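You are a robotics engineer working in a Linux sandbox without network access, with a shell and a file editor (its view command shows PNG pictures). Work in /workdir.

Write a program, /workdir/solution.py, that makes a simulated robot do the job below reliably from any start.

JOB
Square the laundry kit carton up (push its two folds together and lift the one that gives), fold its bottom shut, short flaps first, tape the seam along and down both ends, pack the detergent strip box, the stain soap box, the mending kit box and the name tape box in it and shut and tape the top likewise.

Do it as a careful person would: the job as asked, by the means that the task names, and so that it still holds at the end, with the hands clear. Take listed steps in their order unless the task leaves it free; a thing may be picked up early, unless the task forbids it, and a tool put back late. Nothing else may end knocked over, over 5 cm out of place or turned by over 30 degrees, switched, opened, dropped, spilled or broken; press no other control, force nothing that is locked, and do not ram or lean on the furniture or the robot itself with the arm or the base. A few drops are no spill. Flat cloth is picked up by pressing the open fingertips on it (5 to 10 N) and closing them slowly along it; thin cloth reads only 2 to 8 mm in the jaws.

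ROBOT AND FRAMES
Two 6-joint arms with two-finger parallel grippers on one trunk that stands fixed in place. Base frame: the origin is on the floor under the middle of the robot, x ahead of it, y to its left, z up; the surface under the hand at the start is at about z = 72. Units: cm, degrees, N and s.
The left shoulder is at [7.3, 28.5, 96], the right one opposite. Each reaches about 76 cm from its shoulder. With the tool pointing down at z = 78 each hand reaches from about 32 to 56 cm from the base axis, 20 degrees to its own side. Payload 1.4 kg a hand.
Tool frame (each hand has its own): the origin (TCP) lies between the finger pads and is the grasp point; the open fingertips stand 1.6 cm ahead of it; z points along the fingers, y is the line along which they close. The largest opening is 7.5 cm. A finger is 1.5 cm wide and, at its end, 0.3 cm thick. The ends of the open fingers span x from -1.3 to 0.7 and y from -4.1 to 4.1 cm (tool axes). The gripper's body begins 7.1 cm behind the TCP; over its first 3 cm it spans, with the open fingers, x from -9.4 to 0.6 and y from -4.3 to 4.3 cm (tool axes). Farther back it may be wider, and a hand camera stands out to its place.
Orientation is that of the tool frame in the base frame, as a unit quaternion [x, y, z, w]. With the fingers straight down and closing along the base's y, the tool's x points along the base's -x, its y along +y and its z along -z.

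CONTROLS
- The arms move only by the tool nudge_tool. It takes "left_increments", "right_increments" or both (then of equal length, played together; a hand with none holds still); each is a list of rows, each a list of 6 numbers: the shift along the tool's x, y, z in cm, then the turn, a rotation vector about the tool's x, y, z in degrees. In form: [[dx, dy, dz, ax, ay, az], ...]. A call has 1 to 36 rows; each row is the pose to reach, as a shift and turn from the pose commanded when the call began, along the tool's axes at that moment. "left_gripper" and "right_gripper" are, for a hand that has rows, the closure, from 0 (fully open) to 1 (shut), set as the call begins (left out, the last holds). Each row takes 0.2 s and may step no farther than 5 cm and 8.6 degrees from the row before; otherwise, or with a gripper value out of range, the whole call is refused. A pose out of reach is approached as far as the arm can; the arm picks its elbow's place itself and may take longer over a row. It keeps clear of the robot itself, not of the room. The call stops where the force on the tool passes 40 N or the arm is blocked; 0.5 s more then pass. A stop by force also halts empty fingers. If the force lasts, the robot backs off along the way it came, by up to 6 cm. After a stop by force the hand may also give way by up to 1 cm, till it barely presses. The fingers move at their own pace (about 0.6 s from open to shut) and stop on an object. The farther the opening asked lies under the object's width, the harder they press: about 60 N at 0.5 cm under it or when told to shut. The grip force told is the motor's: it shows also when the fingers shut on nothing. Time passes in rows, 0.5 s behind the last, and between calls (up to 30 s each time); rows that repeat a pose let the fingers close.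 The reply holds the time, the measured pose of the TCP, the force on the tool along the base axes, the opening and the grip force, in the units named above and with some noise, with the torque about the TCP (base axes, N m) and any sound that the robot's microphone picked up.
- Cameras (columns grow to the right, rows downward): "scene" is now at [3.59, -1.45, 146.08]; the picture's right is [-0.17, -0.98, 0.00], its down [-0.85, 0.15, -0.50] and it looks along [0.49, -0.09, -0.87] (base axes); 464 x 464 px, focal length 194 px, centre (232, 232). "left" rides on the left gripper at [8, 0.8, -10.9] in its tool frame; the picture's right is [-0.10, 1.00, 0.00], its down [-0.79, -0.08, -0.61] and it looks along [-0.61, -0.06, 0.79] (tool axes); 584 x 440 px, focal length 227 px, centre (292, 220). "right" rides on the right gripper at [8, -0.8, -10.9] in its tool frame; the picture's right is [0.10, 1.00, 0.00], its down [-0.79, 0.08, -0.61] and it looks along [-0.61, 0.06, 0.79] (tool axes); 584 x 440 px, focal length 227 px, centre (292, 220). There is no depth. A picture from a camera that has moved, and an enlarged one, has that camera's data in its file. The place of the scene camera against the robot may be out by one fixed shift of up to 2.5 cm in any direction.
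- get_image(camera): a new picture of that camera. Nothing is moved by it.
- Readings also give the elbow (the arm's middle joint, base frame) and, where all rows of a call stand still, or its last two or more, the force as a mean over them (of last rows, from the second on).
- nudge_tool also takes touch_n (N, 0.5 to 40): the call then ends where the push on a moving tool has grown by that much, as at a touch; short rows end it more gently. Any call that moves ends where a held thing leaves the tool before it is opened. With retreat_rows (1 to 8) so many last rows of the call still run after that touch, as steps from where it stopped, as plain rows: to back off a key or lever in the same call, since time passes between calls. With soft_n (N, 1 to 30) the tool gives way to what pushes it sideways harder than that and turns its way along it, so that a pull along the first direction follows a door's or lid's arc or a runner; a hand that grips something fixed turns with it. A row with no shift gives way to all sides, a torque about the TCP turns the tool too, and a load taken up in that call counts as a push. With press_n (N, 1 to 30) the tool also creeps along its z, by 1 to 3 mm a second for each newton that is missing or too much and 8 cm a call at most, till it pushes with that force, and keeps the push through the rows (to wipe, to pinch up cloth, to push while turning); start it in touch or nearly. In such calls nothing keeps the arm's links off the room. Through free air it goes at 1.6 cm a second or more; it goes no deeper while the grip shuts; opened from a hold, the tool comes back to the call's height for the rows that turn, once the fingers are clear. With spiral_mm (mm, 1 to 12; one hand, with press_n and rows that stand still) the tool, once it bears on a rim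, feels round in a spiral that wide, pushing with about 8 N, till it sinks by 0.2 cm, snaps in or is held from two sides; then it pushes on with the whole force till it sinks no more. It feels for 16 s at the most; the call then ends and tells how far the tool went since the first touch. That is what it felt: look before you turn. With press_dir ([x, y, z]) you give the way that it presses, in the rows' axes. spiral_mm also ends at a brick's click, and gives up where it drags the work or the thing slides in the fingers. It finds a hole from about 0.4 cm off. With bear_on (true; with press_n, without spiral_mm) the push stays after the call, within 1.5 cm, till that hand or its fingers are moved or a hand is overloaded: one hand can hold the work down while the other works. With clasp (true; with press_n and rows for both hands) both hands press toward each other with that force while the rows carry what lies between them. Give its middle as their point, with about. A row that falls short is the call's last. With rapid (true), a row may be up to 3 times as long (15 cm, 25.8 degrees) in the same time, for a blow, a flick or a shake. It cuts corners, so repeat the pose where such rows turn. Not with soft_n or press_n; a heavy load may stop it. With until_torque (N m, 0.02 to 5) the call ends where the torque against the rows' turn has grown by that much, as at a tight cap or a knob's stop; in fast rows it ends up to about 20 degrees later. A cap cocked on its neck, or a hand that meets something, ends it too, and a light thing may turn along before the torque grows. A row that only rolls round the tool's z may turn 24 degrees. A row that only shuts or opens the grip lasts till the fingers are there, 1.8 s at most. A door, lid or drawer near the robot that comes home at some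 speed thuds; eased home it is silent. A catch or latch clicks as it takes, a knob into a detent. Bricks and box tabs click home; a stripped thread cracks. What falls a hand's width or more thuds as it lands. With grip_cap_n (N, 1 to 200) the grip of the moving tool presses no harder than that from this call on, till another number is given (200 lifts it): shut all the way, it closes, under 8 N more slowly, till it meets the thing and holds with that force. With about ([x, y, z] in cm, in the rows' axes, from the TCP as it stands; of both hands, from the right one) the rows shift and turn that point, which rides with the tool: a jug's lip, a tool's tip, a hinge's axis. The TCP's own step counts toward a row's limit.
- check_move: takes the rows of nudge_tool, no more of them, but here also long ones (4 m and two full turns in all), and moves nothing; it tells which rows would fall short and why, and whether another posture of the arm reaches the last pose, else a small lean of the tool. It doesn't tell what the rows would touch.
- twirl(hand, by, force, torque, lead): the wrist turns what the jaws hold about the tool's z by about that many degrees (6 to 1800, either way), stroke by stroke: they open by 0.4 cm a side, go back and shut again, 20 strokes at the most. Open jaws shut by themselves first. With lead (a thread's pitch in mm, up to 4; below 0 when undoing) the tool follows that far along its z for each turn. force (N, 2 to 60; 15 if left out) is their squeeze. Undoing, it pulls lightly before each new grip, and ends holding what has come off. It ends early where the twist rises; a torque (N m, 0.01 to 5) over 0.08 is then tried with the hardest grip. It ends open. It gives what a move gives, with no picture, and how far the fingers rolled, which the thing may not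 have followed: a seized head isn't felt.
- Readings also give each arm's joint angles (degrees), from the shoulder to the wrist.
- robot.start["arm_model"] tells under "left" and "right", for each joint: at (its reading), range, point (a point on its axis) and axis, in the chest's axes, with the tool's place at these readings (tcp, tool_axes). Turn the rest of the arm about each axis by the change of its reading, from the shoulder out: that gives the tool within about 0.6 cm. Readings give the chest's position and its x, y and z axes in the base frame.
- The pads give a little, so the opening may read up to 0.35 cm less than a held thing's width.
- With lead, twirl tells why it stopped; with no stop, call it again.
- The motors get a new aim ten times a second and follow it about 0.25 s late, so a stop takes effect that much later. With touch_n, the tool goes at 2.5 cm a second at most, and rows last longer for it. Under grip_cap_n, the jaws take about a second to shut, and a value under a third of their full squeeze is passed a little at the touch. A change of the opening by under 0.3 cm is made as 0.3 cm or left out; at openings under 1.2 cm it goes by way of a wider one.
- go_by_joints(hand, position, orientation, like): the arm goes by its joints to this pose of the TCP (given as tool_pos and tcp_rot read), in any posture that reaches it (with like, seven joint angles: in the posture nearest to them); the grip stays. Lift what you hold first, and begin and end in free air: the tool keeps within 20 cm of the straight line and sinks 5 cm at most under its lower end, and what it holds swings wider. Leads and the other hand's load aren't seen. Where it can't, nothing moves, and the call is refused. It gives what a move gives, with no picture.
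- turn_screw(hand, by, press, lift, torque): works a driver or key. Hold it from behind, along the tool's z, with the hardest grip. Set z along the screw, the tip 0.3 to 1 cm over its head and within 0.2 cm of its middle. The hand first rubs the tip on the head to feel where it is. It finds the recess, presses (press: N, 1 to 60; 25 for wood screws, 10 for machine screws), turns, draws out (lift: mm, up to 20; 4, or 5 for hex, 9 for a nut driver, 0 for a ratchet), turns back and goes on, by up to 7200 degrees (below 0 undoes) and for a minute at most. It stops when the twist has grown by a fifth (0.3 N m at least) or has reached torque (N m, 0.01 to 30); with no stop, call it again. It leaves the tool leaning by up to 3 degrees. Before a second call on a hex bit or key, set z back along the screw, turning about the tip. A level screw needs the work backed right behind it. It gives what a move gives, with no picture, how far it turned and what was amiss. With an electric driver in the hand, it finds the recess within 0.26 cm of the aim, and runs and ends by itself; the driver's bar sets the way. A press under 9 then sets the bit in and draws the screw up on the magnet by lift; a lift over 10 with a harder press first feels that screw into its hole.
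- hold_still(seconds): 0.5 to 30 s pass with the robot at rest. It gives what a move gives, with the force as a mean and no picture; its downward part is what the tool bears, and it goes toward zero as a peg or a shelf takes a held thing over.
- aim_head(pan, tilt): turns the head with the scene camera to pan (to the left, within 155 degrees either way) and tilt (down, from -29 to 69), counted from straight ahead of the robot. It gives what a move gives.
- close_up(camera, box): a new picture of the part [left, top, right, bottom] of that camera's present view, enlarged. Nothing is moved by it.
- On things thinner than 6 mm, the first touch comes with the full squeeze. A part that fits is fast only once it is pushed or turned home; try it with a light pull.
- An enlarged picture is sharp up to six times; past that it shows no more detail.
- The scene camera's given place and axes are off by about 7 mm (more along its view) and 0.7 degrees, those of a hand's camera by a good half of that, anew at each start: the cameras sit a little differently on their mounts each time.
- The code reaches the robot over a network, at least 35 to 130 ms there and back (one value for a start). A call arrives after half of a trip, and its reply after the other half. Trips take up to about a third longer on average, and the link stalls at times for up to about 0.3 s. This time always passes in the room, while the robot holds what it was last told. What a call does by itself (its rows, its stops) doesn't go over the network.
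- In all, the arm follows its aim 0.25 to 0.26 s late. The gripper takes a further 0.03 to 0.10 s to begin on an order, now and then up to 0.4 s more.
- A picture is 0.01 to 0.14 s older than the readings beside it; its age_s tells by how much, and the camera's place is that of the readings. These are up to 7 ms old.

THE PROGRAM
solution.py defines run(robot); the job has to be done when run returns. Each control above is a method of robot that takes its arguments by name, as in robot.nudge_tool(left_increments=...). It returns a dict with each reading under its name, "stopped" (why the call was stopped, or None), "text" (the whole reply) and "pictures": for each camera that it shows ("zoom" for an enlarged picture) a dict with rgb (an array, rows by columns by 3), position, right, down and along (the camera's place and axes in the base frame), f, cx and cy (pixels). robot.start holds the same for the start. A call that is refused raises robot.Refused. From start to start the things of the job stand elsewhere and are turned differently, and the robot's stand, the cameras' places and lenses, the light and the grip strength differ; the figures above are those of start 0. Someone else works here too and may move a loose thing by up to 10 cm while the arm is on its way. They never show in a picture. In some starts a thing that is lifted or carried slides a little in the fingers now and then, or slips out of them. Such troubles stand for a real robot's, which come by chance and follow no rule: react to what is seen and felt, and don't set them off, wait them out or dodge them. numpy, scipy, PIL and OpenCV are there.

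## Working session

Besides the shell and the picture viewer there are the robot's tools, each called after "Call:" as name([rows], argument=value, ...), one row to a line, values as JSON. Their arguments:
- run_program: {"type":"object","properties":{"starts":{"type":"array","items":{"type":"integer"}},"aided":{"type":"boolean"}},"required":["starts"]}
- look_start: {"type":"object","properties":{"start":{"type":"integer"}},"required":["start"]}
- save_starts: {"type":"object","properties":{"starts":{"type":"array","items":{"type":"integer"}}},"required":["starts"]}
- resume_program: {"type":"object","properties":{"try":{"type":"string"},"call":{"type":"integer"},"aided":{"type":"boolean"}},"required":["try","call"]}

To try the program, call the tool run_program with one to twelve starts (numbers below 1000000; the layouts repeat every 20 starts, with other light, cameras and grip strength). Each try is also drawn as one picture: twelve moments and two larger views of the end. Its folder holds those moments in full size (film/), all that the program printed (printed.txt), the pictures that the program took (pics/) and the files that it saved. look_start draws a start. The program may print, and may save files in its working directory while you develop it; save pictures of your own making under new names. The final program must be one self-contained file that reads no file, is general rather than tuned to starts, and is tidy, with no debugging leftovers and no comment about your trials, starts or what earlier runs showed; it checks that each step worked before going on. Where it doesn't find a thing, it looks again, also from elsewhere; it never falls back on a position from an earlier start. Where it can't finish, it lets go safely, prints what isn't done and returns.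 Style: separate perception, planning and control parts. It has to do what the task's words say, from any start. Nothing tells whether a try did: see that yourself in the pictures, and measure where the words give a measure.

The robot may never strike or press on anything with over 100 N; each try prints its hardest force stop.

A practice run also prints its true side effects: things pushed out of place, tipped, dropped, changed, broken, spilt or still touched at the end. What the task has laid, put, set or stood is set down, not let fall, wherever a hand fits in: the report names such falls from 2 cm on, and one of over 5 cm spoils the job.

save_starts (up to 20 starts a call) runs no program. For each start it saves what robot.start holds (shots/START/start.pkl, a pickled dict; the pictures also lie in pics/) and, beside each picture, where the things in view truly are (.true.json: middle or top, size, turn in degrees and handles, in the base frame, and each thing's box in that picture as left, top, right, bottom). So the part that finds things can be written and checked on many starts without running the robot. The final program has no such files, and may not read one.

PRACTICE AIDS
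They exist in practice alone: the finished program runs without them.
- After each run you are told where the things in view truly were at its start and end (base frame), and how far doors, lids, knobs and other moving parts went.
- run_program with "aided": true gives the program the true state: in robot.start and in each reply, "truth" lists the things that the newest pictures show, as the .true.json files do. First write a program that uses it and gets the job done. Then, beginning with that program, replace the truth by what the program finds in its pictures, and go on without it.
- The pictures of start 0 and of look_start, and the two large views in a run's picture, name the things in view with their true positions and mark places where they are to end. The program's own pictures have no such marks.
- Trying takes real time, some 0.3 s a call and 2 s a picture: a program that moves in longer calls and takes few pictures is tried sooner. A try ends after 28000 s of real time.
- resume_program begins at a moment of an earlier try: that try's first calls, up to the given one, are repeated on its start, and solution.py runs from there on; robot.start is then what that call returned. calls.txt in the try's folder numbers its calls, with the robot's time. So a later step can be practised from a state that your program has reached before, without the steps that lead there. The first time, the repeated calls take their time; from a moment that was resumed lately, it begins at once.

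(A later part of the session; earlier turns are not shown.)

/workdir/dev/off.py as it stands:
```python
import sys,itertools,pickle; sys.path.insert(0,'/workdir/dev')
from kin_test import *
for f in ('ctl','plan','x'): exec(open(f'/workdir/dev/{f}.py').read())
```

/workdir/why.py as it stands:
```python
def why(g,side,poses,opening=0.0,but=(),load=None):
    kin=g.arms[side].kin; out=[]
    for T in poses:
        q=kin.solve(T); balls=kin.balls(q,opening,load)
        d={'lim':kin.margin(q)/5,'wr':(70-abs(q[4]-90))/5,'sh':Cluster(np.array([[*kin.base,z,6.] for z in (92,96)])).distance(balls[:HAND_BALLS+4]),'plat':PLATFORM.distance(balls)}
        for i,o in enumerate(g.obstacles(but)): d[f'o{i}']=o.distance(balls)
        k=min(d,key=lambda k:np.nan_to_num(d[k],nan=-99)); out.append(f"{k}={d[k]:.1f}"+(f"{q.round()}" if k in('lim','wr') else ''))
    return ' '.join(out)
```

```bash
cd /workdir && cat t3.py && cat dry.py && (time python3 t3.py "(0,9,10)") 2>&1 | tail -60
```

```text
exec(open('/workdir/t_flat.py').read().split("if __name__")[0]); exec(open('why.py').read())
def mock(g):
    g.stroke=g.take=lambda *a:None; g.set_down=lambda side,p:g.packets.__setitem__(p.name,p); g.find_packet=lambda n:g.packets[n]
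    def ft(e,*a,**k): g.carton=e
    g.find_tube=g.find_carton=ft
    def carry(*a): print('c',end='')
    g.find_gun=lambda:None; g.take_gun=lambda *a:None; g.lay_gun=lambda p:setattr(g,'gun',p)
    g.carry=carry; ps=g.plan_shift
    def plan_shift(a,b):
        r=ps(a,b); print(f"[{b['yaw']-a['yaw']:.0f}:{r[0]:.1f}]",end=''); return r
    g.plan_shift=plan_shift
def dry(s):
    g=rotated(s); mock(g); print('==',s); g.home=g.gun; ims=[]
    g.clear_work_place(); g.bring_out(); ims.append(topview(g,size=400))
    B=g.floor_wall(); B=B@pose(p=[np.clip((LYING_X - B[0, 3]) / B[0, 0], 0, max(0.0, 19.8 - g.farthest(g.carton))),0,0])
    g.carton=g.tube_on(B[:3,3],g.carton['yaw'],90); g.make_way=stop; p=g.work_place()
    try: g.stand_up(p)
    except Stop: pass
    g.carton=Carton(*p,-19,'stilts',**dict.fromkeys(Carton.UPPER,90)); print('  place',p.round(),apply(inv(g.board.foot),[*p,0])[:2].round(1),round(g.spinning_room(p),1))
    for stance in ('stilts','upright'):
        g.carton=Carton(*p,-19,stance,**dict.fromkeys(Carton.UPPER,90))
        spot=g.taping_spot(); print('  tape',spot.foot[:2,3].round(),spot['yaw'],round(g.taping_room(spot)[0],1),end=' ')
        if stance=='stilts':
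            rack=g.gun_place(spot); print('rack',np.round(list(rack.values.values()))[:3]); g.move_gun(rack)
        try:
            for t in (0,-180): g.shift_to(spot['x'],spot['y'],spot['yaw']+t)
        except Failed as e: print(e)
        print()
        if stance=='stilts':
            g.carton=Carton(*p,0,'upright'); side,sp=g.packing_spot(); g.carton=sp; print('  fill',side,sp.foot[:2,3].round(),sp['yaw'],end=' '); ims.append(topview(g,size=400))
            for n in Packet.KINDS:
                for attempt in range(6):
                    left=g.plan_packing(side,g.packets[n])[1]; print(n[:4],round(left,1),end=' ')
                    if left < -0.3 and attempt < 2 or left < -1.5: g.relay(g.packets[n],side)
                    else: break
                del g.packets[n]
            print()
    r=g.resting_place(g.home); print('  home',np.round(gap(r.foot,g.home.foot),1)); g.move_gun(r)
    return np.vstack(ims)
cv2.imwrite('v/m.png',np.hstack([dry(s) for s in eval(sys.argv[1])]))
exec(open('/workdir/off.py').read())
for f in sorted(glob.glob('/workdir/lib/[g-m]_*.py')): exec(open(f).read())
def layout(s,cls):
    class R: start=pickle.load(open(f'/workdir/shots/{s}/start.pkl','rb'))
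    T={}
    for k in (s,s+20):
      for f in glob.glob(f'/workdir/shots/{k}/pics/*.true.json'):
        j=json.load(open(f)); j=j if isinstance(j,list) else j.get('things',j)
        for t in j: T[t['name']]=t
    g=cls(R); b=T['black work board']; g.board=Board(*b['centre'][:2],b['yaw']+90); g.margin=0
    g.gun=Gun(*apply(g.board.foot,[4.05,-32.05,0])[:2],g.board['yaw'])
    g.packets={n:Packet(*T[n]['centre'][:2],T[n]['yaw'],n) for n in Packet.KINDS if n in T}
    x,y,_=apply(g.board.foot,[-1,1,0]); g.carton=Carton(x,y,g.board['yaw']+90,'lying')
    return g
def state(run,n):
    src=open('/workdir/lib/dbg.py').read(); exec(src[src.index('def flat(o)'):src.index('def mark(')],globals())
    d=glob.glob(f'/workdir/runs/{run}*')[0]
    class R: start=pickle.load(open(f"/workdir/shots/{int(d.split('start')[1])%40}/start.pkl",'rb'))
    g=Job(R); S=pickle.load(open(d+'/state.pkl','rb')); n=max(k for k in S if k<=n)
    g.__dict__.update(unflat(pickle.loads(S[n]))); g.left,g.right=g.arms['left'],g.arms['right']; g.upsets=0; [(o.values.setdefault("pitch",0.),o.values.setdefault("rise",0.)) for o in (g.gun,g.home) if o is not None]; return g
== 0
  shove carto right 3.2 [ 13.  -12.8   0. ] 6.5 [49. 34. 49.] 17.4 14.2
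  bring [-4.   0.6  0. ] 15 (np.float64(-1.8796019369721886), (0, 10, 13), (0, -7))
  shove carto right 2.1 [-18.6  -8.9   0. ] 6.5 [ 51.  10. 180.] 14.2 9.1
  bring [-5.6  4.5  0. ] 30 (np.float64(-0.8091072842622418), (0, 10, 13), (0, -7))
  relay mendi left 1.3 (180, -2.6, 36, 8) [ 43.   1. -60.]
  relay deter right 4.5 (0, 0, 18, 0) [ 55. -20.  60.]
  stand right 0.7 [ 3. 35. -1. 37.] [-80.  33. -18.] 1.5
  place [ 33. -18.] [-4.5 10. ] 3.3
  tape [ 33. -18.] -58 3.1 rack [ 24. -45.  41.]
  gun (0, 0, 1) [  8. -53. -47.   0.   0.] -0.3 0 [ 24. -45.  41.   0.   0.] [0 0 1]
[-39:3.9]c[-90:1.0]c[-90:3.0]c
  fill right [ 28. -26.] -35.0 dete 2.3 stai -99.0   relay stain left 1.9 (180, -2.6, 42, 8) [ 52. -12. -30.]
stai 1.8 mend 2.7 name 3.3 
  tape [ 38. -13.] -66 2.2 [-47:0.1]c[-90:0.3]c[-90:4.0]c
  home [ 1.2 19. ]
  gun (0, 0, 1) [ 24. -45.  41.   0.   0.] 0.3 0 [  9. -52. -28.   0.   0.] [0 0 1]
== 9
  shove carto right 2.5 [-18.6 -10.7   0. ] 4.5 [-88.  10. -43.] 13.6 7.7
  bring [-1.2  3.5  0. ] 11 (np.float64(-0.8090316973234082), (0, 20, 22), (0, -7))
  shove carto right 2.9 [-18.6 -10.7   0. ] 6.5 [ 56.  10. -34.] 7.7 2.1
  bring [-2.4  7.   0. ] 26 (np.float64(2.517421656701017), (0, 10, 13), (-12, -7))
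  relay mendi right 0.8 (0, 0, 36, 8) [ 62.  -8. -30.]
  stand right 2.5 [ 3. 35. -1. 37.] [-72.  36. -16.] 1.3
  place [ 36. -16.] [-4.5 12.5] 3.4
  tape [ 36. -16.] -58 3.3 rack [ 26. -45.  43.]
  gun (0, 0, 1) [ 11. -54. -45.   0.   0.] 0.9 0 [ 26. -45.  43.   0.   0.] [0 0 1]
[-39:3.1]c[-90:3.3]c[-90:4.0]c
  fill right [ 30. -27.] -33.0 dete 2.2 stai -99.0   relay stain left 4.4 (0, 1.3, 36, 0) [49. -7.  0.]
stai 2.1 mend 1.6 name 3.8 
  tape [ 39. -13.] -66 2.4 [-47:-0.9][-33:4.0]c[-14:4.0]c[-90:-0.0][-63:4.0]c[-58:3.8]c[-58:-1.7][-41:4.0]c[-18:3.5]c
  home [ 1.2 19. ]
  gun (0, 0, 1) [ 26. -45.  43.   0.   0.] 1.5 0 [ 11. -53. -26.   0.   0.] [0 0 1]
== 10
  shove carto right 2.4 [-18.6 -10.7   0. ] 4.5 [-85.  10. -40.] 14.1 9.2
  bring [-1.2  3.5  0. ] 11 (np.float64(-0.19228688525083015), (0, 10, 22), (-25, -7))
  shove carto left 3.9 [18.6 10.7  0. ] 6.5 [-49.  10. 180.] 9.2 6.1
  bring [-0.1  0.1  0. ] 26 (np.float64(-0.991215409654826), (0, 10, 13), (-12, -7))
  shove carto right 4.0 [-18.6  -3.6   0. ] 2.5 [ 55.  10. -35.] 6.1 4.1
  bring [-1.2  2.1  0. ] 29 (np.float64(0.49291961921101013), (0, 10, 13), (0, -7))
  shove carto right 0.7 [10.4 12.7  0. ] 2.5 [  5.  22. 180.] 4.1 3.7
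  bring [0.1 2.7 0. ] 23 (np.float64(0.4576030252478289), (0, 10, 13), (-12, -7))
  shove carto right 2.4 [-18.6  -8.9   0. ] 2.5 [ 16.  22. -29.] 3.7 2.3
  bring [-0.6  4.2  0. ] 29 (np.float64(1.7826496675196157), (0, 10, 13), (-25, 0))
  stand right 0.2 [-0. 35. -1. 37.] [-80.  35. -17.] 1.6
  place [ 35. -17.] [-4.5 10. ] 3.3
  tape [ 35. -17.] -58 3.4 rack [ 27. -44.  44.]
  gun (0, 0, 1) [ 12. -53. -44.   0.   0.] 0.1 0 [ 27. -44.  44.   0.   0.] [0 0 1]
[-39:3.2]c[-90:2.1]c[-90:4.0]c
  fill right [ 31. -25.] -32.0 dete 0.6 stai -99.0   shove stain left 3.0 [ 1.2 -2.6  0. ] 6 [ 61.  55. -29.] 27.8 24.0
stai -0.1 mend 1.9 name 3.8 
  tape [ 39. -12.] -66 2.5 [-47:-0.7][-33:4.0]c[-14:3.9]c[-90:0.5]c[-90:3.0]c
  home [ 1.2 19. ]
  gun (0, 0, 1) [ 27. -44.  44.   0.   0.] 0.8 0 [ 12. -52. -25.   0.   0.] [0 0 1]

real	1m13.460s
user	1m13.519s
sys	0m0.088s
```

```bash
cd /workdir && cat lib/i_flaps.py
```

```text
class Folding(Turning):
    """Folding the upper flaps of the standing carton shut, each hand from its own side of the seam."""
    # A fingertip's ways: how far out from the middle and how high over the rim, the tool's lean and the push in N.
    FLARE = ((8.3, 10.0, 36), (8.6, 5.8, 36), (12.0, 5.6, 35), (14.2, 4.8, 33), (15.5, 3.7, 31), (12.5, 6.0, 34), (12.0, 11.0, 36))
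    SPLAY = ((7.3, 5.7, 42), (9.0, 5.2, 42), (10.2, 4.6, 42), (6.5, 6.0, 42), (6.5, 11.0, 42))
    SHORT = ((11.2, 5.7, 35), (9.7, 5.2, 33), (8.2, 4.3, 31), (7.0, 2.9, 28), (6.3, 1.2, 26),
             (6.6, -2.0, 22, -1), (7.3, -3.4, 18, -2), (8.3, -4.1, 15, -3), (9.0, -4.5, 13, -4), (9.5, -4.7, 12, -5))
    LONG = ((13.2, 11.0, 34), (12.5, 6.3, 28), (8.8, 6.0, 26), (7.4, 5.5, 28), (6.0, 4.9, 32), (4.6, 4.2, 38), (3.4, 2.8, 44), (2.9, 0.6, 46))

    def seam(self, carton=None):
        """A frame in the middle of the carton's rim, x along the seam and away from the robot."""
        carton = carton or self.carton
        return level(carton['x'], carton['y'], wrapped(carton['yaw'] + 20, 180) - 20, BOARD_Z + carton.rim)

    def plan_flaps(self, options, steps, at, touch=(), sides=('left', 'right')):
        """For each hand, what gives its poses for some steps; `at(arm, *choice, *step)` is a hand's pose."""
        arms = [self.arms[side] for side in sides]
        tasks = [(options, lambda *c, arm=arm: [at(arm, *c, *step[:3]) for step in steps]) for arm in arms]
        if len(arms) == 2:
            choices = self.plan_both(*tasks, but=[self.carton], touch=touch)
        else:
            choices = [self.plan(*sides, *tasks[0], -2.0, but=[self.carton], avoid=[Cluster(self.other(*sides).balls())])]
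        return [lambda *steps, arm=arm, c=c: [at(arm, *c, *step) for step in steps] for arm, c in zip(arms, choices)]

    def plan_shorts(self, steps):
        S, (T, half) = self.seam(), self.carton.changed(**{'long+': -12, 'long-': -12}).parts()
        squaring = np.clip(0.17 * (90 - self.carton['spread']), -2.5, 2.5)

        def at(arm, yaw, tilt, out, height, lean, push=0.0, down=0.0):
            R, (out, height) = rot(Y, tilt * arm.way) @ tool_down(-arm.way * yaw, lean), (np.resize(v, 2)[int(arm.way < 0)] for v in (out, height))
            tip = [-arm.way * out, arm.way * np.interp(height, (-3.5, 1, 4.5, 5.7), (2.8, 0, squaring, squaring - 0.8)), height - 0.4]
            return arm.kin.straining(S @ tip_at(R, tip), push * arm.way * S[:3, 0] - down * Z)

        return self.plan_flaps(variants((85, 72, 98, 60), (0, 7, -7, 14)), steps, at, [Block(T[i], half[i]) for i in (5, 7)])

    def over_long(self, arm, yaw, along, out, height, lean, push=0.0, down=0.0):
        S = self.seam()
        T = S @ tip_at(tool_down(-arm.way * yaw, lean), [along, arm.way * out, height])
        return arm.kin.straining(T, -push * arm.way * S[:3, 1] - down * Z)

    def plan_longs(self, middle):
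        return self.plan_flaps(variants((80, 65, 95, 50), middle * np.array([1, 0.5, 0])), self.LONG, self.over_long)

    def plan_splay(self, steps):
        """Pulling the long walls apart along a diagonal takes the shear out of a limp tube."""
        spread = self.carton['spread']
        skew = self.carton.limp * (np.clip(0.9 + 0.33 * (spread - 90), 0.2, 3.4) + 7.5 * cos(spread))
        return self.plan_flaps(variants((80, 65, 95, 50)), steps, lambda arm, yaw, *step: self.over_long(arm, yaw, -arm.way * skew, *step))

    def approach(self, left, right, steps):
        """Bring both fingertips over the carton and down to where they begin their push."""
        self.go_both(*left(steps[0]), *right(steps[0]), 0.0)
        self.confirm(self.carton)
        self.move(*left(steps[1]), *right(steps[1]), speed=8)

    def flare(self, plan, steps, seconds):
        """Bend two opposite flaps outward."""
        left, right = plan(steps)
        self.approach(left, right, steps)
        self.march(left(*steps[2:5]), right(*steps[2:5]))
        self.wait(seconds)
        self.move(left(*steps[5:]), right(*steps[5:]), speed=8)

    def flare_longs(self):
        """Take the long flaps out of the short ones' way."""
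        leaning = np.clip(max(self.carton['long+'], self.carton['long-']), 0, 40)
        out, height = min(4.4, HALF[1] - FLAP * sin(leaning) - 1.2), FLAP * cos(leaning) - 1.7
        self.flare(self.plan_splay, ((out, 10.5, 42), (out, height, 42)) + self.SPLAY, 3)
        self.carton = self.carton.changed(**{'long+': -12, 'long-': -12})

    def open_wide(self):
        """Flare all four flaps, to let a hand in between them."""
        self.flare_longs()
        self.flare(self.plan_shorts, self.FLARE, 5)
        self.find_flaps(-28, -12)

    def give_way(self):
        """Take both fingertips off flaps that do not fold."""
        away = unit((self.left.tip - self.right.tip) * (1, 1, 0))
        self.move(*([shifted(arm.pose, arm.way * out * away + up * Z) for out, up in ((0.5, 0), (3, 1.5), (3, 9))] for arm in self.arms.values()), speed=8)
        return False

    def ends(self):
        """The short flaps by the hand that folds them."""
        return dict(zip(self.arms, ('short-', 'short+')[::1 if self.seam()[:3, 0] @ self.carton.foot[:3, 0] > 0 else -1]))

    def fold_shorts(self, packed):
        """Fold the short flaps far past the level, so that they stay there; False if they jam.

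        In the packed carton the far one goes only as far as the goods."""
        flared = np.radians([max(0.0, -self.carton[name]) for name in self.ends().values()])
        out = 13.5 + FLAP * np.sin(flared)
        start = (out + 0.4, 10.0, 36), (out, FLAP * np.cos(flared) - 1.85, 36)
        left, right = self.plan_shorts(start + self.SHORT + (((6.9, 6.3), (-2.7, 1.2), 22),) * packed)
        self.approach(left, right, start)
        self.servo(*left(start[1]), *right(start[1]), tries=1)
        if not self.march(left(*self.SHORT[:5]), right(*self.SHORT[:5])):
            return self.give_way()
        if packed:
            self.move(right=right(*self.SHORT[5:7]), speed=2, touch_n=7)
        why = self.move(left(*self.SHORT[5:]), None if packed else right(*self.SHORT[5:]), speed=3, hold=2, touch_n=24)
        print('  shorts', self.left.force.round(), self.right.force.round(), round(self.right.tip[2] - self.seam()[2, 3], 1), str(why)[:70])
        leaving, ways = [(7.4, -3.0, 19), (7.0, 0, 25), (7.0, 4, 30), (7.0, 11, 40)], {'left': left, 'right': right}

        def way_out(side):
            return ways[side](leaving[int(self.arms[side].tip[2] - self.seam()[2, 3] > -2.7)], *leaving[1:])

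        if packed and 'other' in str(why):
            self.wait(15)
            self.move(right=way_out('right')[:3] + right((11, 11, 40)), speed=7)
            del ways['right']
            why = self.move(left(*self.SHORT[6:]), speed=3, hold=2, touch_n=24)
        if not why:
            self.wait(20)
        self.move(**{side: way_out(side) for side in ways}, speed=7)
        return True

    def fold_over(self, side, ways):
        """Fold the long flaps in turn, one hand pressing its short flap and the carton down till a long flap lies over it."""
        arm, first = self.arms[side], self.other(side)
        S, (T, half) = self.seam(), self.carton.parts()
        folding = first.kin.balls(first.kin.solve(np.array(ways[first.side](*self.LONG))))

        def over(yaw, lean, out, height):
            return S @ tip_at(tool_down(-arm.way * yaw, lean), [-arm.way * out, 3.0 * arm.way, height])

        hold = self.plan(side, variants((85, 72, 98, 60), (32, 26, 38), (7.3, 6.3)), lambda *c: [over(*c, height) for height in (11, -1)], -2.0,
                         but=[self.carton], touch=[Block(T[i], half[i]) for i in (5, 7)], avoid=[Cluster(folding.reshape(-1, 4))])
        self.go_both(**{side: over(*hold, 11), first.side: ways[first.side](self.LONG[0])[0]}, opening=0.0)
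        self.confirm(self.carton)
        self.move(**{side: over(*hold, 3)}, speed=8)
        self.servo(**{side: over(*hold, -0.5)}, tries=1, speed=4)
        self.move(**{side: shifted(arm.aim, -3.2 * Z)}, speed=2, touch_n=5)
        self.move(**{side: arm.kin.straining(arm.aim, -9 * Z)}, speed=2)
        self.move(**{first.side: ways[first.side](self.LONG[1])}, speed=8)
        folded = self.march(**{first.side: ways[first.side](*self.LONG[2:7])})
        if folded:
            self.move(**{first.side: ways[first.side](self.LONG[7], (2.9, 0.5, 46, 0, 6))}, speed=3)
        self.move(**{side: [over(*hold, 4), over(*hold, 11)] + ways[side](*self.LONG[:2]) * folded}, speed=8)
        return folded and self.march(**{side: ways[side](*self.LONG[2:7])})

    def fold_longs(self, holder):
        """Fold the long flaps and press their creases; False if they are held up by the short ones."""
        left, right = self.plan_longs(-2.0 * self.arms[holder].way if holder else 0.0)
        if holder:
            folded = self.fold_over(holder, dict(left=left, right=right))
        else:
            self.approach(left, right, self.LONG)
            folded = self.march(left(*self.LONG[2:7]), right(*self.LONG[2:7]))
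        if not folded:
            return self.give_way()
        self.move(left(self.LONG[7]), right(self.LONG[7]), speed=4)
        self.move(left((2.9, 0.4, 46, 0, 10)), right((2.9, 0.4, 46, 0, 10)), speed=2)
        self.wait(20)
        leaving = (3.3, 2.6, 44), (5, 6, 44), (9, 12, 40)
        self.move(left(*leaving), right(*leaving), speed=8)
        return True

    def find_flaps(self, short, long, span=4.0, turn=10.0):
        """Find the carton, whose upper flaps are expected at about these angles, and the angles that they have."""
        expected = self.carton.changed(spread=90, **dict(zip(Carton.UPPER, (short, long) * 2)))
        views = self.watch(expected)
        carton = search(expected, views, span, turn, 1.0)[0]
        for _ in range(2):
            for part, name in ((5, 'long+'), (7, 'long-')):
                carton = scan(carton, name, np.arange(-45, 92, 5), views, part, self.board)
            for part, name in ((4, 'short+'), (6, 'short-')) if min(carton['long+'], carton['long-']) < 35 else ():
                carton, shut = scan(carton, name, np.arange(105, -75, -5), views, part, self.board), carton.changed(**{name: 90})
                if carton[name] > 80 or (short > 80 and quality(shut, views, 0.35, parts=[part]) > 0.8):
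                    carton = shut
            free = [name for name in Carton.UPPER if name[0] == 'l' or carton[name] < 70] + ['spread'] * int(carton.stance == 'stilts' and long < 20)
            carton, rating = fitted(carton, views, 1.5, 5, self.loose([self.carton]), **dict.fromkeys(free, 6))
        self.carton = carton
        if rating < 0.5:
            self.find_carton(carton, **dict.fromkeys(free, 6))

    def fold_shut(self, packed):
        """Fold the short flaps and then the long ones."""
        place = self.work_place()
        if packed:
            self.find_flaps(-28, -15)
        for attempt in range(5):
            off = wrapped(self.carton['yaw'] + 19, 180)
            if self.shift_to(*place, self.carton['yaw'] - off + np.clip(off, -8, 6), (3.5 if attempt else 5 + 2 * packed, 12)) and (packed or attempt):
                self.find_flaps(self.carton['short+'], self.carton['long+'])
            for again in range(3):
                if self.carton['spread'] > 94 or max(self.carton['long+'], self.carton['long-']) > -4 or (attempt and not again):
                    self.flare_longs()
                    self.find_flaps(self.carton['short+'], -18)
            self.find_flaps(90 if self.fold_shorts(packed) else 0, -12)
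            raised = [side for side, name in self.ends().items() if self.carton[name] <= 80] or ['right'] * packed
            if len(raised) < 2 and min(self.carton['short+'], self.carton['short-']) > 50:
                self.find_flaps(90, 52 if self.fold_longs(*raised or [None]) else 0)
                if min(self.carton['long+'], self.carton['long-']) > 35:
                    return
            self.upsets += 1
        raise Failed('the flaps do not fold shut')
```

```bash
cd /workdir && cat lib/d_room.py lib/f_cell.py
```

```text
# ======================================================================================
# Planning: free space and routes
# ======================================================================================

class Block:
    """An obstacle: a box with a pose and half sizes."""

    def __init__(self, T, half):
        self.T, self.back, self.half = T, inv(T), np.asarray(half, float)

    def distance(self, balls):
        d = np.abs(apply(self.back, balls[..., :3])) - self.half
        outside = np.sqrt((np.maximum(d, 0) ** 2).sum(-1))
        return (outside + np.minimum(d.max(-1), 0) - balls[..., 3]).min(-1)


class Cluster:
    """An obstacle made of balls."""

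    def __init__(self, balls):
        self.balls = balls

    def distance(self, balls):
        p, q = balls[..., :3], self.balls[:, :3]
        d = np.sqrt(np.maximum((p * p).sum(-1)[..., None] + (q * q).sum(-1) - 2 * p @ q.T, 0))
        return ((d - self.balls[:, 3]).min(-1) - balls[..., 3]).min(-1)


def apart(a, b):
    """The least distance between two sets of balls, posture by posture."""
    d = np.linalg.norm(a[..., :, None, :3] - b[..., None, :, :3], axis=-1)
    return (d - a[..., :, None, 3] - b[..., None, :, 3]).min((-1, -2))


PLATFORM = Block(pose(p=[3, 0, 82.5]), [12.6, 43.6, 3.1])
MAST = Block(pose(p=[0, 0, 120]), [4, 4, 31])


def fences(board, margin=0.0):
    """The arms stay over the board: clear of the walls off its ends and of what stands behind it.

    A margin keeps them farther off the walls; one below zero lets them reach that much farther behind the board."""
    slope = pose(rot(Y, 17), [19.5 - min(margin, 0), 0, 0]) @ pose(p=[20, 0, 10])
    return [Block(board @ pose(p=[0, y, 30]), [150, 50 + max(margin, 0), 100]) for y in (106, -106)] + [Block(board @ slope, [20, 34, 18])]


def guarded(kin, q, balls):
    """How far a hand is from where the robot stops it at its own body; it takes the fingers for open."""
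    hand = np.concatenate([placed(kin.forward(np.nan_to_num(q)), hand_balls(OPEN)), balls[..., HAND_BALLS:HAND_BALLS + 4, :]], -2)
    column = Cluster(np.array([[*kin.base, z, 6.0] for z in (88, 92, 96)]))
    upper_arm = 1.46 * balls[..., 31, :3] - 0.46 * balls[..., 30, :3]
    camera = np.linalg.norm(balls[..., HAND_BALLS - 1, :3] - upper_arm, axis=-1) - 5.2
    return np.minimum(np.minimum(PLATFORM.distance(hand), column.distance(hand)), camera) - 1.0


def room(kin, q, opening=0.0, avoid=(), touch=(), load=None):
    """For postures, the least of: cm to any obstacle, and fifths of the degrees to a joint limit or to the wrist's dead point.

    The fingers' ends and the load may meet the board and what is named in `touch`."""
    balls = kin.balls(q, opening, load)
    bulk = balls[..., FINGER_ENDS:balls.shape[-2] - (0 if load is None else len(load)), :]
    limits = np.minimum(kin.margin(q), 70 - np.abs(np.nan_to_num(q)[..., 4] - kin.STRAIGHT[4]))
    least = np.minimum(limits / 5, (bulk[..., 2] - bulk[..., 3]).min(-1) - BOARD_Z + 1)
    least = np.minimum(least, guarded(kin, q, balls))
    for obstacle in (PLATFORM, MAST, *avoid):
        least = np.minimum(least, obstacle.distance(balls))
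    for obstacle in touch:
        least = np.minimum(least, obstacle.distance(bulk) + 1)
    return least


def route(kin, start, goal, opening, avoid, load=None, over=None, wanted=3.0):
    """Postures through which an arm gets from start to goal in straight lines of its joints, and the room left.

    A load is kept near the point `over`, where it could be fetched if it slipped."""
    ends = room(kin, np.array([start, goal]), opening, avoid, load=load)
    reach = np.array([0.7, 0.6, 0.5, 0.35, 0.35, 0.2])

    def rate(ways, steps):
        s = np.linspace(0, 1, steps + 1)[1:, None]
        q = np.concatenate([ways[:, i, None] * (1 - s) + ways[:, i + 1, None] * s for i in range(ways.shape[1] - 1)], 1)
        away = [np.linalg.norm((q - end) * reach, axis=-1) for end in (start, goal)]
        needed = np.minimum(wanted, np.minimum(*(e - 0.3 + 0.25 * np.maximum(d - 3, 0) for e, d in zip(ends, away))))
        lack = (needed - room(kin, q, opening, avoid, load=load)).max(1)
        legs = np.linalg.norm(np.diff(ways, axis=1) * reach, axis=-1)
        if over is not None:
            astray = np.linalg.norm((placed(kin.forward(q), load)[..., :3].mean(-2) - over) * (1, 1, 0.4), axis=-1)
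            legs = legs * (1 + (astray.reshape(*legs.shape, steps) ** 2).mean(-1) / 60)
        return lack, legs.sum(1)

    best = straight = np.linspace(start, goal, 4)
    (lack,), (length,) = rate(best[None], 10)
    if lack <= 0 and over is None:
        return best[::3], wanted
    chance = np.random.default_rng(0)
    for spread in (0.5, 1.0, 1.0, 1.6, 0, 0) if over is None else (0.5, 1.0, 1.0, 0.6, 0.6, 0.3, 0.3, 0):
        ways = np.tile(best, (60, 1, 1))
        if spread and (lack > 0 or over is not None):
            shake = (chance.normal(size=(60, 1, 6)) + chance.normal(size=(60, 2, 6)) * 0.6) * [14, 16, 16, 20, 14, 22]
            ways[:, 1:3] = np.clip(best[1:3] + shake * spread, kin.range[:, 0] + 16, kin.range[:, 1] - 16)
        else:
            ways += (straight - best) * chance.uniform(size=ways.shape) ** 3
        lacks, lengths = rate(ways, 10)
        costs = np.maximum(lacks, 0) * (60 if over is None else 300) + lengths
        i = np.argmin(costs)
        if costs[i] < max(lack, 0) * (60 if over is None else 300) + length:
            best, lack, length = ways[i], lacks[i], lengths[i]
    return best, wanted - max(lack, 0)


def variants(*axes):
    """All combinations of some lists of values, each with a cost that grows with how late its values are listed."""
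    return [(0.2 * sum(i for i, _ in combination), tuple(value for _, value in combination))
            for combination in itertools.product(*map(enumerate, axes))]


def choose(kin, options, poses_of, opening=0.0, avoid=(), touch=(), load=None, enough=4.0):
    """Options (cost, choice) with their merit and postures, best first; merit is the room left less the cost."""
    q = kin.solve(np.array([poses_of(*choice) for _, choice in options]))
    merit = np.full(len(options), -99.0)
    able = kin.margin(q).min(1) > -10
    if able.any():
        merit[able] = np.minimum(room(kin, q[able], opening, avoid, touch, load).min(1), enough)
    order = np.argsort(np.array([cost for cost, _ in options]) - merit)
    return [(merit[i] - options[i][0], merit[i], options[i][1], q[i]) for i in order]


def choose_pair(kins, ranked, opening=0.0, keep=14):
    """Of both hands' ranked options, the two that leave the most room, also to each other."""
    heads = [[(merit, left, choice, kin.balls(q, opening)) for merit, left, choice, q in options[:keep]]
             for kin, options in zip(kins, ranked)]
    pairs = []
    for a, b in itertools.product(*heads):
        free = apart(a[3], b[3]).min() - 0.5
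        pairs.append((min(a[0], b[0], free) + 0.2 * (a[0] + b[0]) + 0.4 * min(free, 3.0), min(a[1], b[1], free), a[2], b[2]))
    return max(pairs, key=lambda pair: pair[0])[1:]


def vantages(kin, mount, lens, points, avoid, near=22.0, far=42.0, steep=60.0):
    """Postures from which a hand's camera sees some points, and how good each is; `lens` is a view of that camera."""
    chance, n = np.random.default_rng(1), 9000
    azimuth, roll = chance.uniform(0, 2 * np.pi, (2, n, 1))
    rise, distance = np.radians(chance.uniform(30, 89, (n, 1))), chance.uniform(near, far, (n, 1))
    ray = np.hstack([np.cos(azimuth) * np.cos(rise), np.sin(azimuth) * np.cos(rise), -np.sin(rise)])
    side = unit(np.cross(ray, Z))
    side = side * np.cos(roll) + np.cross(ray, side) * np.sin(roll)
    T = np.tile(np.eye(4), (n, 1, 1))
    T[:, :3, :3] = np.stack([np.cross(side, ray), side, ray], -1) @ Rotation.from_rotvec(Y * chance.uniform(0.2, 0.45, (n, 1))).as_matrix()
    T[:, :3, 3] = points.mean(0) - ray * distance - T[:, :3, :3] @ mount[:3, 3]
    q = kin.solve(T)
    able = np.flatnonzero(kin.margin(q) > 10)
    able = able[room(kin, q[able], OPEN, avoid) > 2] if len(able) else able
    seen = np.array([np.mean(lens.look_up(lens.clear, lens.project(points, eye)) *
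                             ~hidden(eye[:3, 3], points, PLATFORM.T[None], PLATFORM.half[None] + 1)) for eye in T[able] @ mount])
    merit = 10 * seen - 0.05 * np.abs(np.degrees(rise[able, 0]) - steep) - 0.04 * distance[able, 0]
    return q[able], merit + (np.minimum(room(kin, q[able], OPEN, avoid), 4.5) if len(able) else 0)


# ======================================================================================
# The work cell: where things are, looking at them and moving among them
# ======================================================================================

class Cell(Rig):
    """The robot together with what it knows of its surroundings."""

    def __init__(self, robot):
        super().__init__(robot)
        self.board, self.carton, self.gun, self.packets = None, None, None, {}
        self.margin, self.upsets = 4.0, 0
        self.scene_error = np.zeros(6)
        self.lenses = {'scene': View(robot.start['pictures']['scene'])}
        for side, arm in self.arms.items():
            far_off = shifted(arm.pose, 200 * Z)
            own = limbs(arm.balls() + [0, 0, 200, 0])[:3]
            self.lenses[side] = View(robot.start['pictures'][side], own, far_off @ arm.mount)

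    # ---- planning

    def loose(self, but=()):
        return [thing for thing in (self.carton, self.gun, *self.packets.values())
                if thing is not None and not any(thing is skipped for skipped in but)]

    def bodies(self, but=()):
        return [Cluster(thing.balls()) if isinstance(thing, Gun) else Block(*thing.bounds()) for thing in self.loose(but)]

    def obstacles(self, but=()):
        return fences(self.board.foot, self.margin) + self.bodies(but)

    def ranked(self, side, options, way, opening=0.0, but=(), touch=(), avoid=(), load=None):
        arm, chance = self.arms[side], np.random.default_rng(self.upsets)
        options = [(cost + 0.5 * self.upsets * chance.uniform(), choice) for cost, choice in options]
        return choose(arm.kin, options, way, opening, self.obstacles(but) + list(avoid), touch, arm.load if load is None else load)

    def plan(self, side, options, way, least=-0.5, **limits):
        """The option for which the poses `way(*option)` leave one arm the most room."""
        _, left, choice, _ = self.ranked(side, options, way, **limits)[0]
        if left < least:
            raise Failed(f'the {side} arm has no room for its next move')
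        return choice

    def rank_both(self, left, right, opening=0.0, **limits):
        """The room left and the best options for two arms at once; each is given as (options, way)."""
        ranked = [self.ranked(side, *task, opening=opening, **limits) for side, task in (('left', left), ('right', right))]
        return choose_pair([self.left.kin, self.right.kin], ranked, opening)

    def plan_both(self, left, right, least=-0.5, **limits):
        left, *choices = self.rank_both(left, right, **limits)
        if left < least:
            raise Failed('the arms have no room for their next move')
        return choices

    # ---- moving

    def go(self, side, goal, opening=None, but=(), **options):
        """Take one hand to a pose through free air."""
        arm = self.arms[side]
        opening = opening if arm.load is None else None
        width = arm.width if opening is None else max(opening, arm.width)
        for _ in range(4):
            self.settle(side)
            start, end = arm.kin.solve(arm.aim), arm.kin.solve(goal)
            if arm.kin.margin(end) < -3:
                raise Failed(f'the {side} hand cannot reach where it is needed')
            avoid = self.obstacles(but) + [Block(self.board.foot, [60, 60, 0.01]), Cluster(self.other(side).balls())]
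            over = apply(self.board.foot, [0, -25, 0]) if arm.load is not None and isinstance(arm.held, Gun) else None
            postures, left = route(arm.kin, arm.q if np.isnan(start).any() else start, end, width, avoid, arm.load, over)
            needed = arm.kin.balls(np.linspace(arm.q, end, 5), width, arm.load)
            if (left < 0.5 or avoid[-1].distance(needed[-1]) < 1) and self.make_way(self.other(side).side, needed):
                continue
            why = self.follow(side, postures, goal, grip=None if opening is None else {side: opening}, **options)
            if not why:
                return
            if 'other' not in why or not self.make_way(self.other(side).side, needed, 10):
                if self.move(**{side: shifted(arm.pose, 3 * Z)}, speed=8):
                    self.get_free(side)
        raise Upset(f'the {side} arm is blocked')

    def get_free(self, side):
        """Take an arm that cannot go on to a near posture with more room."""
        arm = self.arms[side]
        q = arm.q + np.random.default_rng(self.upsets).normal(size=(600, 6)) * [8, 8, 10, 12, 14, 10]
        free = room(arm.kin, q, arm.width, self.obstacles() + [Cluster(self.other(side).balls())], load=arm.load)
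        sinking = np.maximum(arm.pose[2, 3] - arm.kin.forward(q)[:, 2, 3], 0)
        for i in np.argsort(0.03 * np.abs(q - arm.q).sum(1) + sinking - np.minimum(free, 4))[:6]:
            if self.jump(side, arm.kin.forward(q[i])):
                return

    def go_both(self, left, right, opening=None, **options):
        """Take both hands to their poses, together if the straight ways are free."""
        goals = {'left': left, 'right': right}
        for side in goals:
            self.settle(side)
        ways = {side: np.linspace(arm.kin.solve(arm.aim), arm.kin.solve(goals[side]), 24) for side, arm in self.arms.items()}
        balls = {side: arm.kin.balls(ways[side], OPEN, arm.load) for side, arm in self.arms.items()}
        rooms = [room(arm.kin, ways[side], OPEN, self.obstacles(), load=arm.load) for side, arm in self.arms.items()]
        if all(r.min() > min(2.5, r[0] - 0.3, r[-1] - 0.3) for r in rooms + [apart(balls['left'], balls['right']) - 1]):
            n = max(2, int(max(np.abs(way[-1] - way[0]).max() for way in ways.values()) / 5.5) + 2)
            rows = {side: list(arm.kin.forward(np.linspace(ways[side][0], ways[side][-1], n)[1:-1])) + [goals[side]]
                    for side, arm in self.arms.items()}
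            grip = {side: opening for side, arm in self.arms.items() if opening is not None and arm.load is None}
            if not self.move(**rows, **{'speed': 22, 'spin': 42, 'grip': grip, **options}):
                return
        first = max(self.arms, key=lambda side: apart(balls[side][-1], self.other(side).balls()))
        for side in (first, self.other(first).side):
            self.go(side, goals[side], opening, **options)

    def make_way(self, side, balls, wanted=5.0):
        """Move an idle arm off the space that the other one needs; True if it moved."""
        arm, needed = self.arms[side], Cluster(np.reshape(balls, (-1, 4)))
        if arm.busy or needed.distance(arm.balls()) > wanted - 1:
            return False
        self.settle(side)
        chance = np.random.default_rng(2)
        q = chance.uniform([-60, -45, 50, 10, 55, -60], [60, 30, 135, 78, 125, 60], (1500, 6))
        q[:, 0] += arm.kin.STRAIGHT[0] + 20 * arm.way * -arm.kin.signs[0]
        avoid = self.obstacles() + [Cluster(self.other(side).balls())]
        free = room(arm.kin, q, arm.width, avoid, load=arm.load)
        able = (free > 2) & (np.abs(arm.kin.solve(arm.kin.forward(q)) - q).max(1) < 1) & (arm.kin.forward(q)[:, 2, 3] < 125)
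        q, free = q[able], free[able]
        if not len(q):
            return False
        merit = np.minimum(needed.distance(arm.kin.balls(q, arm.width, arm.load)), wanted + 2) + np.minimum(free, 4)
        best = q[np.argmax(merit - 0.02 * np.abs(q - arm.q).sum(1))]
        return not self.follow(side, route(arm.kin, arm.q, best, arm.width, avoid, arm.load)[0], arm.kin.forward(best))

    # ---- looking

    def view_of(self, camera, picture):
        robot = []
        for side, arm in self.arms.items():
            balls = arm.balls()
            robot += limbs(balls)[:3 if side == camera else None] + ([] if arm.load is None else [balls[-len(arm.load):]])
        if camera == 'scene':
            view = View(picture, robot, corrected(camera_pose(picture), self.scene_error))
        else:
            view = View(picture, robot, self.arms[camera].pose @ self.arms[camera].mount)
            view.posture = self.arms[camera].q
        view.camera = camera
        return view

    def view(self, camera):
        return self.view_of(camera, self.call('get_image', camera=camera)['pictures'][camera])

    def overview(self, points, spare=6.0):
        """The part of the scene camera's picture round some points, enlarged; None if they lie outside it."""
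        lens = self.lenses['scene']
        pixels = lens.project(points, corrected(lens.T, self.scene_error))
        low, high = pixels.min(0), pixels.max(0)
        half = min(max((high - low).max() / 2 + spare * lens.scale(points.mean(0)), 45), lens.size.min() / 2)
        middle = np.clip((low + high) / 2, half, lens.size - half)
        if np.abs(middle - (low + high) / 2).max() > half:
            return None
        box = [int(n) for n in (*(middle - half), *(middle + half))]
        return self.view_of('scene', self.call('close_up', camera='scene', box=box)['pictures']['zoom'])

    def glance(self, shape, spare=6.0):
        """Views of a shape from where the cameras are now."""
        views, (T, half) = [self.overview(shape.corners(), spare)], shape.bounds()
        points = apply(T, np.vstack([CORNERS, 0.5 * CORNERS]) * half)
        for side, arm in self.arms.items():
            lens = self.lenses[side]
            if lens.look_up(lens.clear, lens.project(points, arm.pose @ arm.mount)).mean() > 0.25:
                views.append(self.view(side))
        return [view for view in views if view is not None]

    def vantage(self, side, points, unlike=(), avoid=(), **where):
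        """A pose from which a hand sees the points, near its present one and unlike the given postures."""
        arm = self.arms[side]
        q, merit = vantages(arm.kin, arm.mount, self.lenses[side], points, self.obstacles() + list(avoid), **where)
        if not len(q):
            return None
        merit -= 0.004 * np.abs(q - arm.q).sum(1)
        for taken in unlike:
            merit -= 4 * np.exp(-np.sum(((q - taken) / [22, 30, 30, 30, 22, 45]) ** 2, 1))
        return arm.kin.forward(q[np.argmax(merit)])

    def look_from(self, side, points, **where):
        other = self.other(side)
        T = self.vantage(side, points, avoid=[Cluster(other.balls() + [0, 0, 0, 1])], **where)
        if T is None:
            self.make_way(other.side, np.column_stack([points + 15 * Z, np.full(len(points), 10)]))
            T = self.vantage(side, points, avoid=[Cluster(other.balls())], **where)
        if T is not None:
            self.go(side, T, OPEN, hold=2)
        return self.view(side)

    def back_off(self, shape, elsewhere=False):
        """Take both hands to where they see a shape and do not hide it from the scene camera."""
        T, half = shape.bounds()
        points, eye = apply(T, CORNERS * (half + [2, 2, 0])), self.lenses['scene'].T[:3, 3]
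        sight = Cluster(np.array([[*(T[:3, 3] * (1 - s) + eye * s), 9 * (1 - s)] for s in np.linspace(0.15, 0.8, 8)]))
        goals, avoid = {}, [sight]
        for side in ('right', 'left'):
            arm = self.arms[side]
            goal = self.vantage(side, points, [arm.q] * elsewhere, avoid, near=30, far=52, steep=45)
            goals[side] = arm.aim if goal is None else goal
            avoid.append(Cluster(arm.kin.balls(arm.kin.solve(goals[side]), OPEN) + [0, 0, 0, 1]))
        self.go_both(**goals, hold=2)
        if min(self.left.width, self.right.width) < OPEN - 0.5:
            self.move(self.left.aim, self.right.aim, grip={side: OPEN for side, arm in self.arms.items() if arm.load is None}, hold=2)

    def watch(self, shape, elsewhere=False):
        self.back_off(shape, elsewhere)
        return self.glance(shape, 10)

    def confirm(self, thing):
        """Look once more just before touching a thing, in case someone has moved it."""
        views, others = self.glance(thing, 12), self.loose([thing])
        here = quality(thing, views, 0.7, others)
        if here < 0.75:
            found = search(search(thing, views, 11, 25, thing.SPACING * 1.3, others=others)[0], views, 1.5, 6, 0.5, others=others)[0]
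            there = quality(found, views, 0.7, others)
            print('  confirm', thing.name, round(here, 2), round(there, 2), np.round(gap(found.foot, thing.foot), 1), len(views))
            if gap(found.foot, thing.foot)[0] > 2 and there > max(here + 0.12, 0.5):
                thing.values.update(found.values)
                raise Upset(f'the {thing.name} has been moved')

    def patch(self, x, y, half_x, half_y, height=0.0):
        """Points over a part of the board."""
        return apply(self.board.foot, [[x + i * half_x, y + j * half_y, height] for i in (-1, 0, 1) for j in (-1, 0, 1)])

    def find_carton(self, expected, span=5.0, turn=12.0, instead=(), **doubts):
        """Look at the carton, from more places if need be, and fit it as expected or in another stance; returns the views."""
        self.carton, views, guesses = expected, [], [expected, *instead]
        if expected.limp:
            guesses[1:1], doubts = [expected.changed(spread=spread) for spread in (100, 112)], {**doubts, 'spread': 6}
        for attempt in range(3):
            views += self.watch(expected, elsewhere=attempt > 0)
            fits = []
            for guess in guesses:
                fits.append(fitted(guess, views, span + 5 * attempt, turn + 15 * attempt, self.loose([expected]), **doubts))
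                if fits[-1][1] > 0.72:
                    break
            found, rating = max(fits, key=lambda fit: fit[1])
            if rating > 0.5:
                self.carton = found
                return views
        raise Failed('the carton is not seen as it should be')

    # ---- the first survey

    def survey(self):
        """Find the board and the things on it, and calibrate the arms and cameras on them."""
        views = [self.view_of(camera, picture) for camera, picture in self.robot.start['pictures'].items()]
        carton = search(Carton(36, -12, 70, 'lying', spread=2), views, (22, 16), 50, 3, 2.5)[0]
        carton = search(carton, views, 4, 8, 1.5, 2)[0]
        board = search(Board(carton['x'], carton['y'], carton['yaw'] - 90), views, (8, 0), 24, 2, 2, [carton])[0]
        self.board, self.carton = board, Carton(carton['x'], carton['y'], carton['yaw'], 'stilts')
        self.gun = Gun(*apply(board.foot, [3, -33, 0])[:2], board['yaw'])
        views = []
        for side, places in (('right', ((0, 0, 14, 20), (0, 0, 12, 18), (0, 6, 14, 18), (0, -8, 14, 16), (0, -26, 15, 18))),
                             ('left', ((0, 0, 14, 20), (0, 0, 12, 18), (0, -3, 14, 18), (0, 12, 14, 16), (2, 30, 16, 16)))):
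            for place in places:
                if side == 'right' and not views:
                    self.make_way('left', np.column_stack([self.patch(-6, -6, 8, 10, 25), np.full(9, 8)]))
                taken = [view.posture for view in views if view.camera == side]
                views.append(self.look_from(side, self.patch(*place), unlike=taken, near=28, far=48))
        self.board, self.carton = self.calibrate(board, carton, views)
        self.margin = 0.0
        self.back_off(self.carton)
        self.calibrate_scene()
        self.gun = None
        views.append(self.view('scene'))
        self.gun = self.find(Gun(*apply(self.board.foot, [3, -30, 0])[:2], self.board['yaw']), 'right', (12, 14), 45, views)
        for name in Packet.KINDS:
            guess = Packet(*apply(self.board.foot, [3, 30, 0])[:2], self.board['yaw'], name)
            self.packets[name] = self.find(guess, 'left', (22, 18), 90, views[-3:])

    def find(self, guess, side, span, turn, views):
        """Find a thing in some views or, failing that, in fresh ones of one hand."""
        others = [thing for thing in self.loose() if thing.COLOURS != guess.COLOURS]
        found, best = guess, 0.0
        for attempt in range(4):
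            fit, rating = fitted(guess, views, span, turn, others)
            if rating > best:
                found, best = fit, rating
            if best > 0.5 or (attempt and best > 0.35):
                return found
            wide = guess.foot @ pose(p=[0, 0, 1]), np.append(np.broadcast_to(span, 2) * 0.7, 1)
            points = apply(wide[0], CORNERS * wide[1]) if attempt % 2 or best < 0.2 else found.corners()
            taken = [view.posture for view in views if view.camera == side]
            views = views[-2:] + [self.look_from(side, points, unlike=taken, near=24, far=44)]
        raise Failed(f'the {guess.name} is not found')

    def calibrate(self, board, carton, views):
        """Fit the joints' offsets, the cameras' mounts, the board and the carton to many views at once."""
        place = dict(x=5, y=5, yaw=8)
        spreads = np.tile([1.2, 1.5, 1.5, 3, 2, 2, 0.25, 0.25, 0.25, 0.3, 0.3, 0.3], 2)
        for _ in range(2):
            carton = search(carton, views, 12, 20, 2, 2)[0]
        board = search(board, views, (6, 8), 10, 1.5, 2, [carton])[0]
        for slack, reaches in ((4, (24, 20, 16, 12, 9, 6, 4)), (1, (12, 8, 6, 4, 3)), (1, (5, 3, 2, 2))):
            if slack == 1:
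                aside = apply(inv(board.foot), carton.foot[:3, 3])[1]
                centred = dict(zip('xy', apply(board.foot, [0, aside, 0])))
                board = search(board.changed(**centred), views, (0, 5), 0, 0.5, 0.5, [carton])[0]
            for view in views:
                points, axes, _ = self.arms[view.camera].kin.chain(view.posture)
                view.coupling = np.zeros((6, 24))
                own = view.coupling[:, :12] if view.camera == 'left' else view.coupling[:, 12:]
                own[:3, :6], own[3:, :6] = np.radians(np.cross(axes, view.T[:3, 3] - points)).T, axes.T
                own[:3, 6:9] = own[3:, 9:] = view.T[:3, :3]
                view.doubt = np.array([0.1, 0.1, 0.1, 0.25, 0.25, 0.25]) * slack
            (board, carton), common, _ = refine([board, carton], [place, place], views, reaches, common=spreads)
            for arm, own in zip((self.left, self.right), common.reshape(2, 12)):
                arm.calibrate(own[:6], pose(spun(own[9:]), own[6:9]))
                for view in views:
                    if view.camera == arm.side:
                        view.posture = view.posture + own[:6]
                        view.T = arm.kin.forward(view.posture) @ arm.mount
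            spreads = spreads * 0.4
        for view in views:
            view.doubt = View.DOUBT
        return board, carton

    def calibrate_scene(self):
        """Find how far the scene camera is off, from where it sees the board and the flat carton."""
        view = self.overview(self.carton.corners(), 25)
        seen = search(search(self.carton, [view], 6, 4, 1.2, 1.5)[0], [view], 1.2, 2, 0.4, 0.8)[0]
        guess = np.append(self.carton.foot[:3, 3] - seen.foot[:3, 3], [0, 0, 0])
        view.doubt = np.array([1.5, 1.5, 1.5, 0.7, 0.7, 0.7])
        self.scene_error = refine([self.board, self.carton], [{}, {}], [view], (10, 8, 6, 4, 3, 2), errors=guess)[2][0]
```

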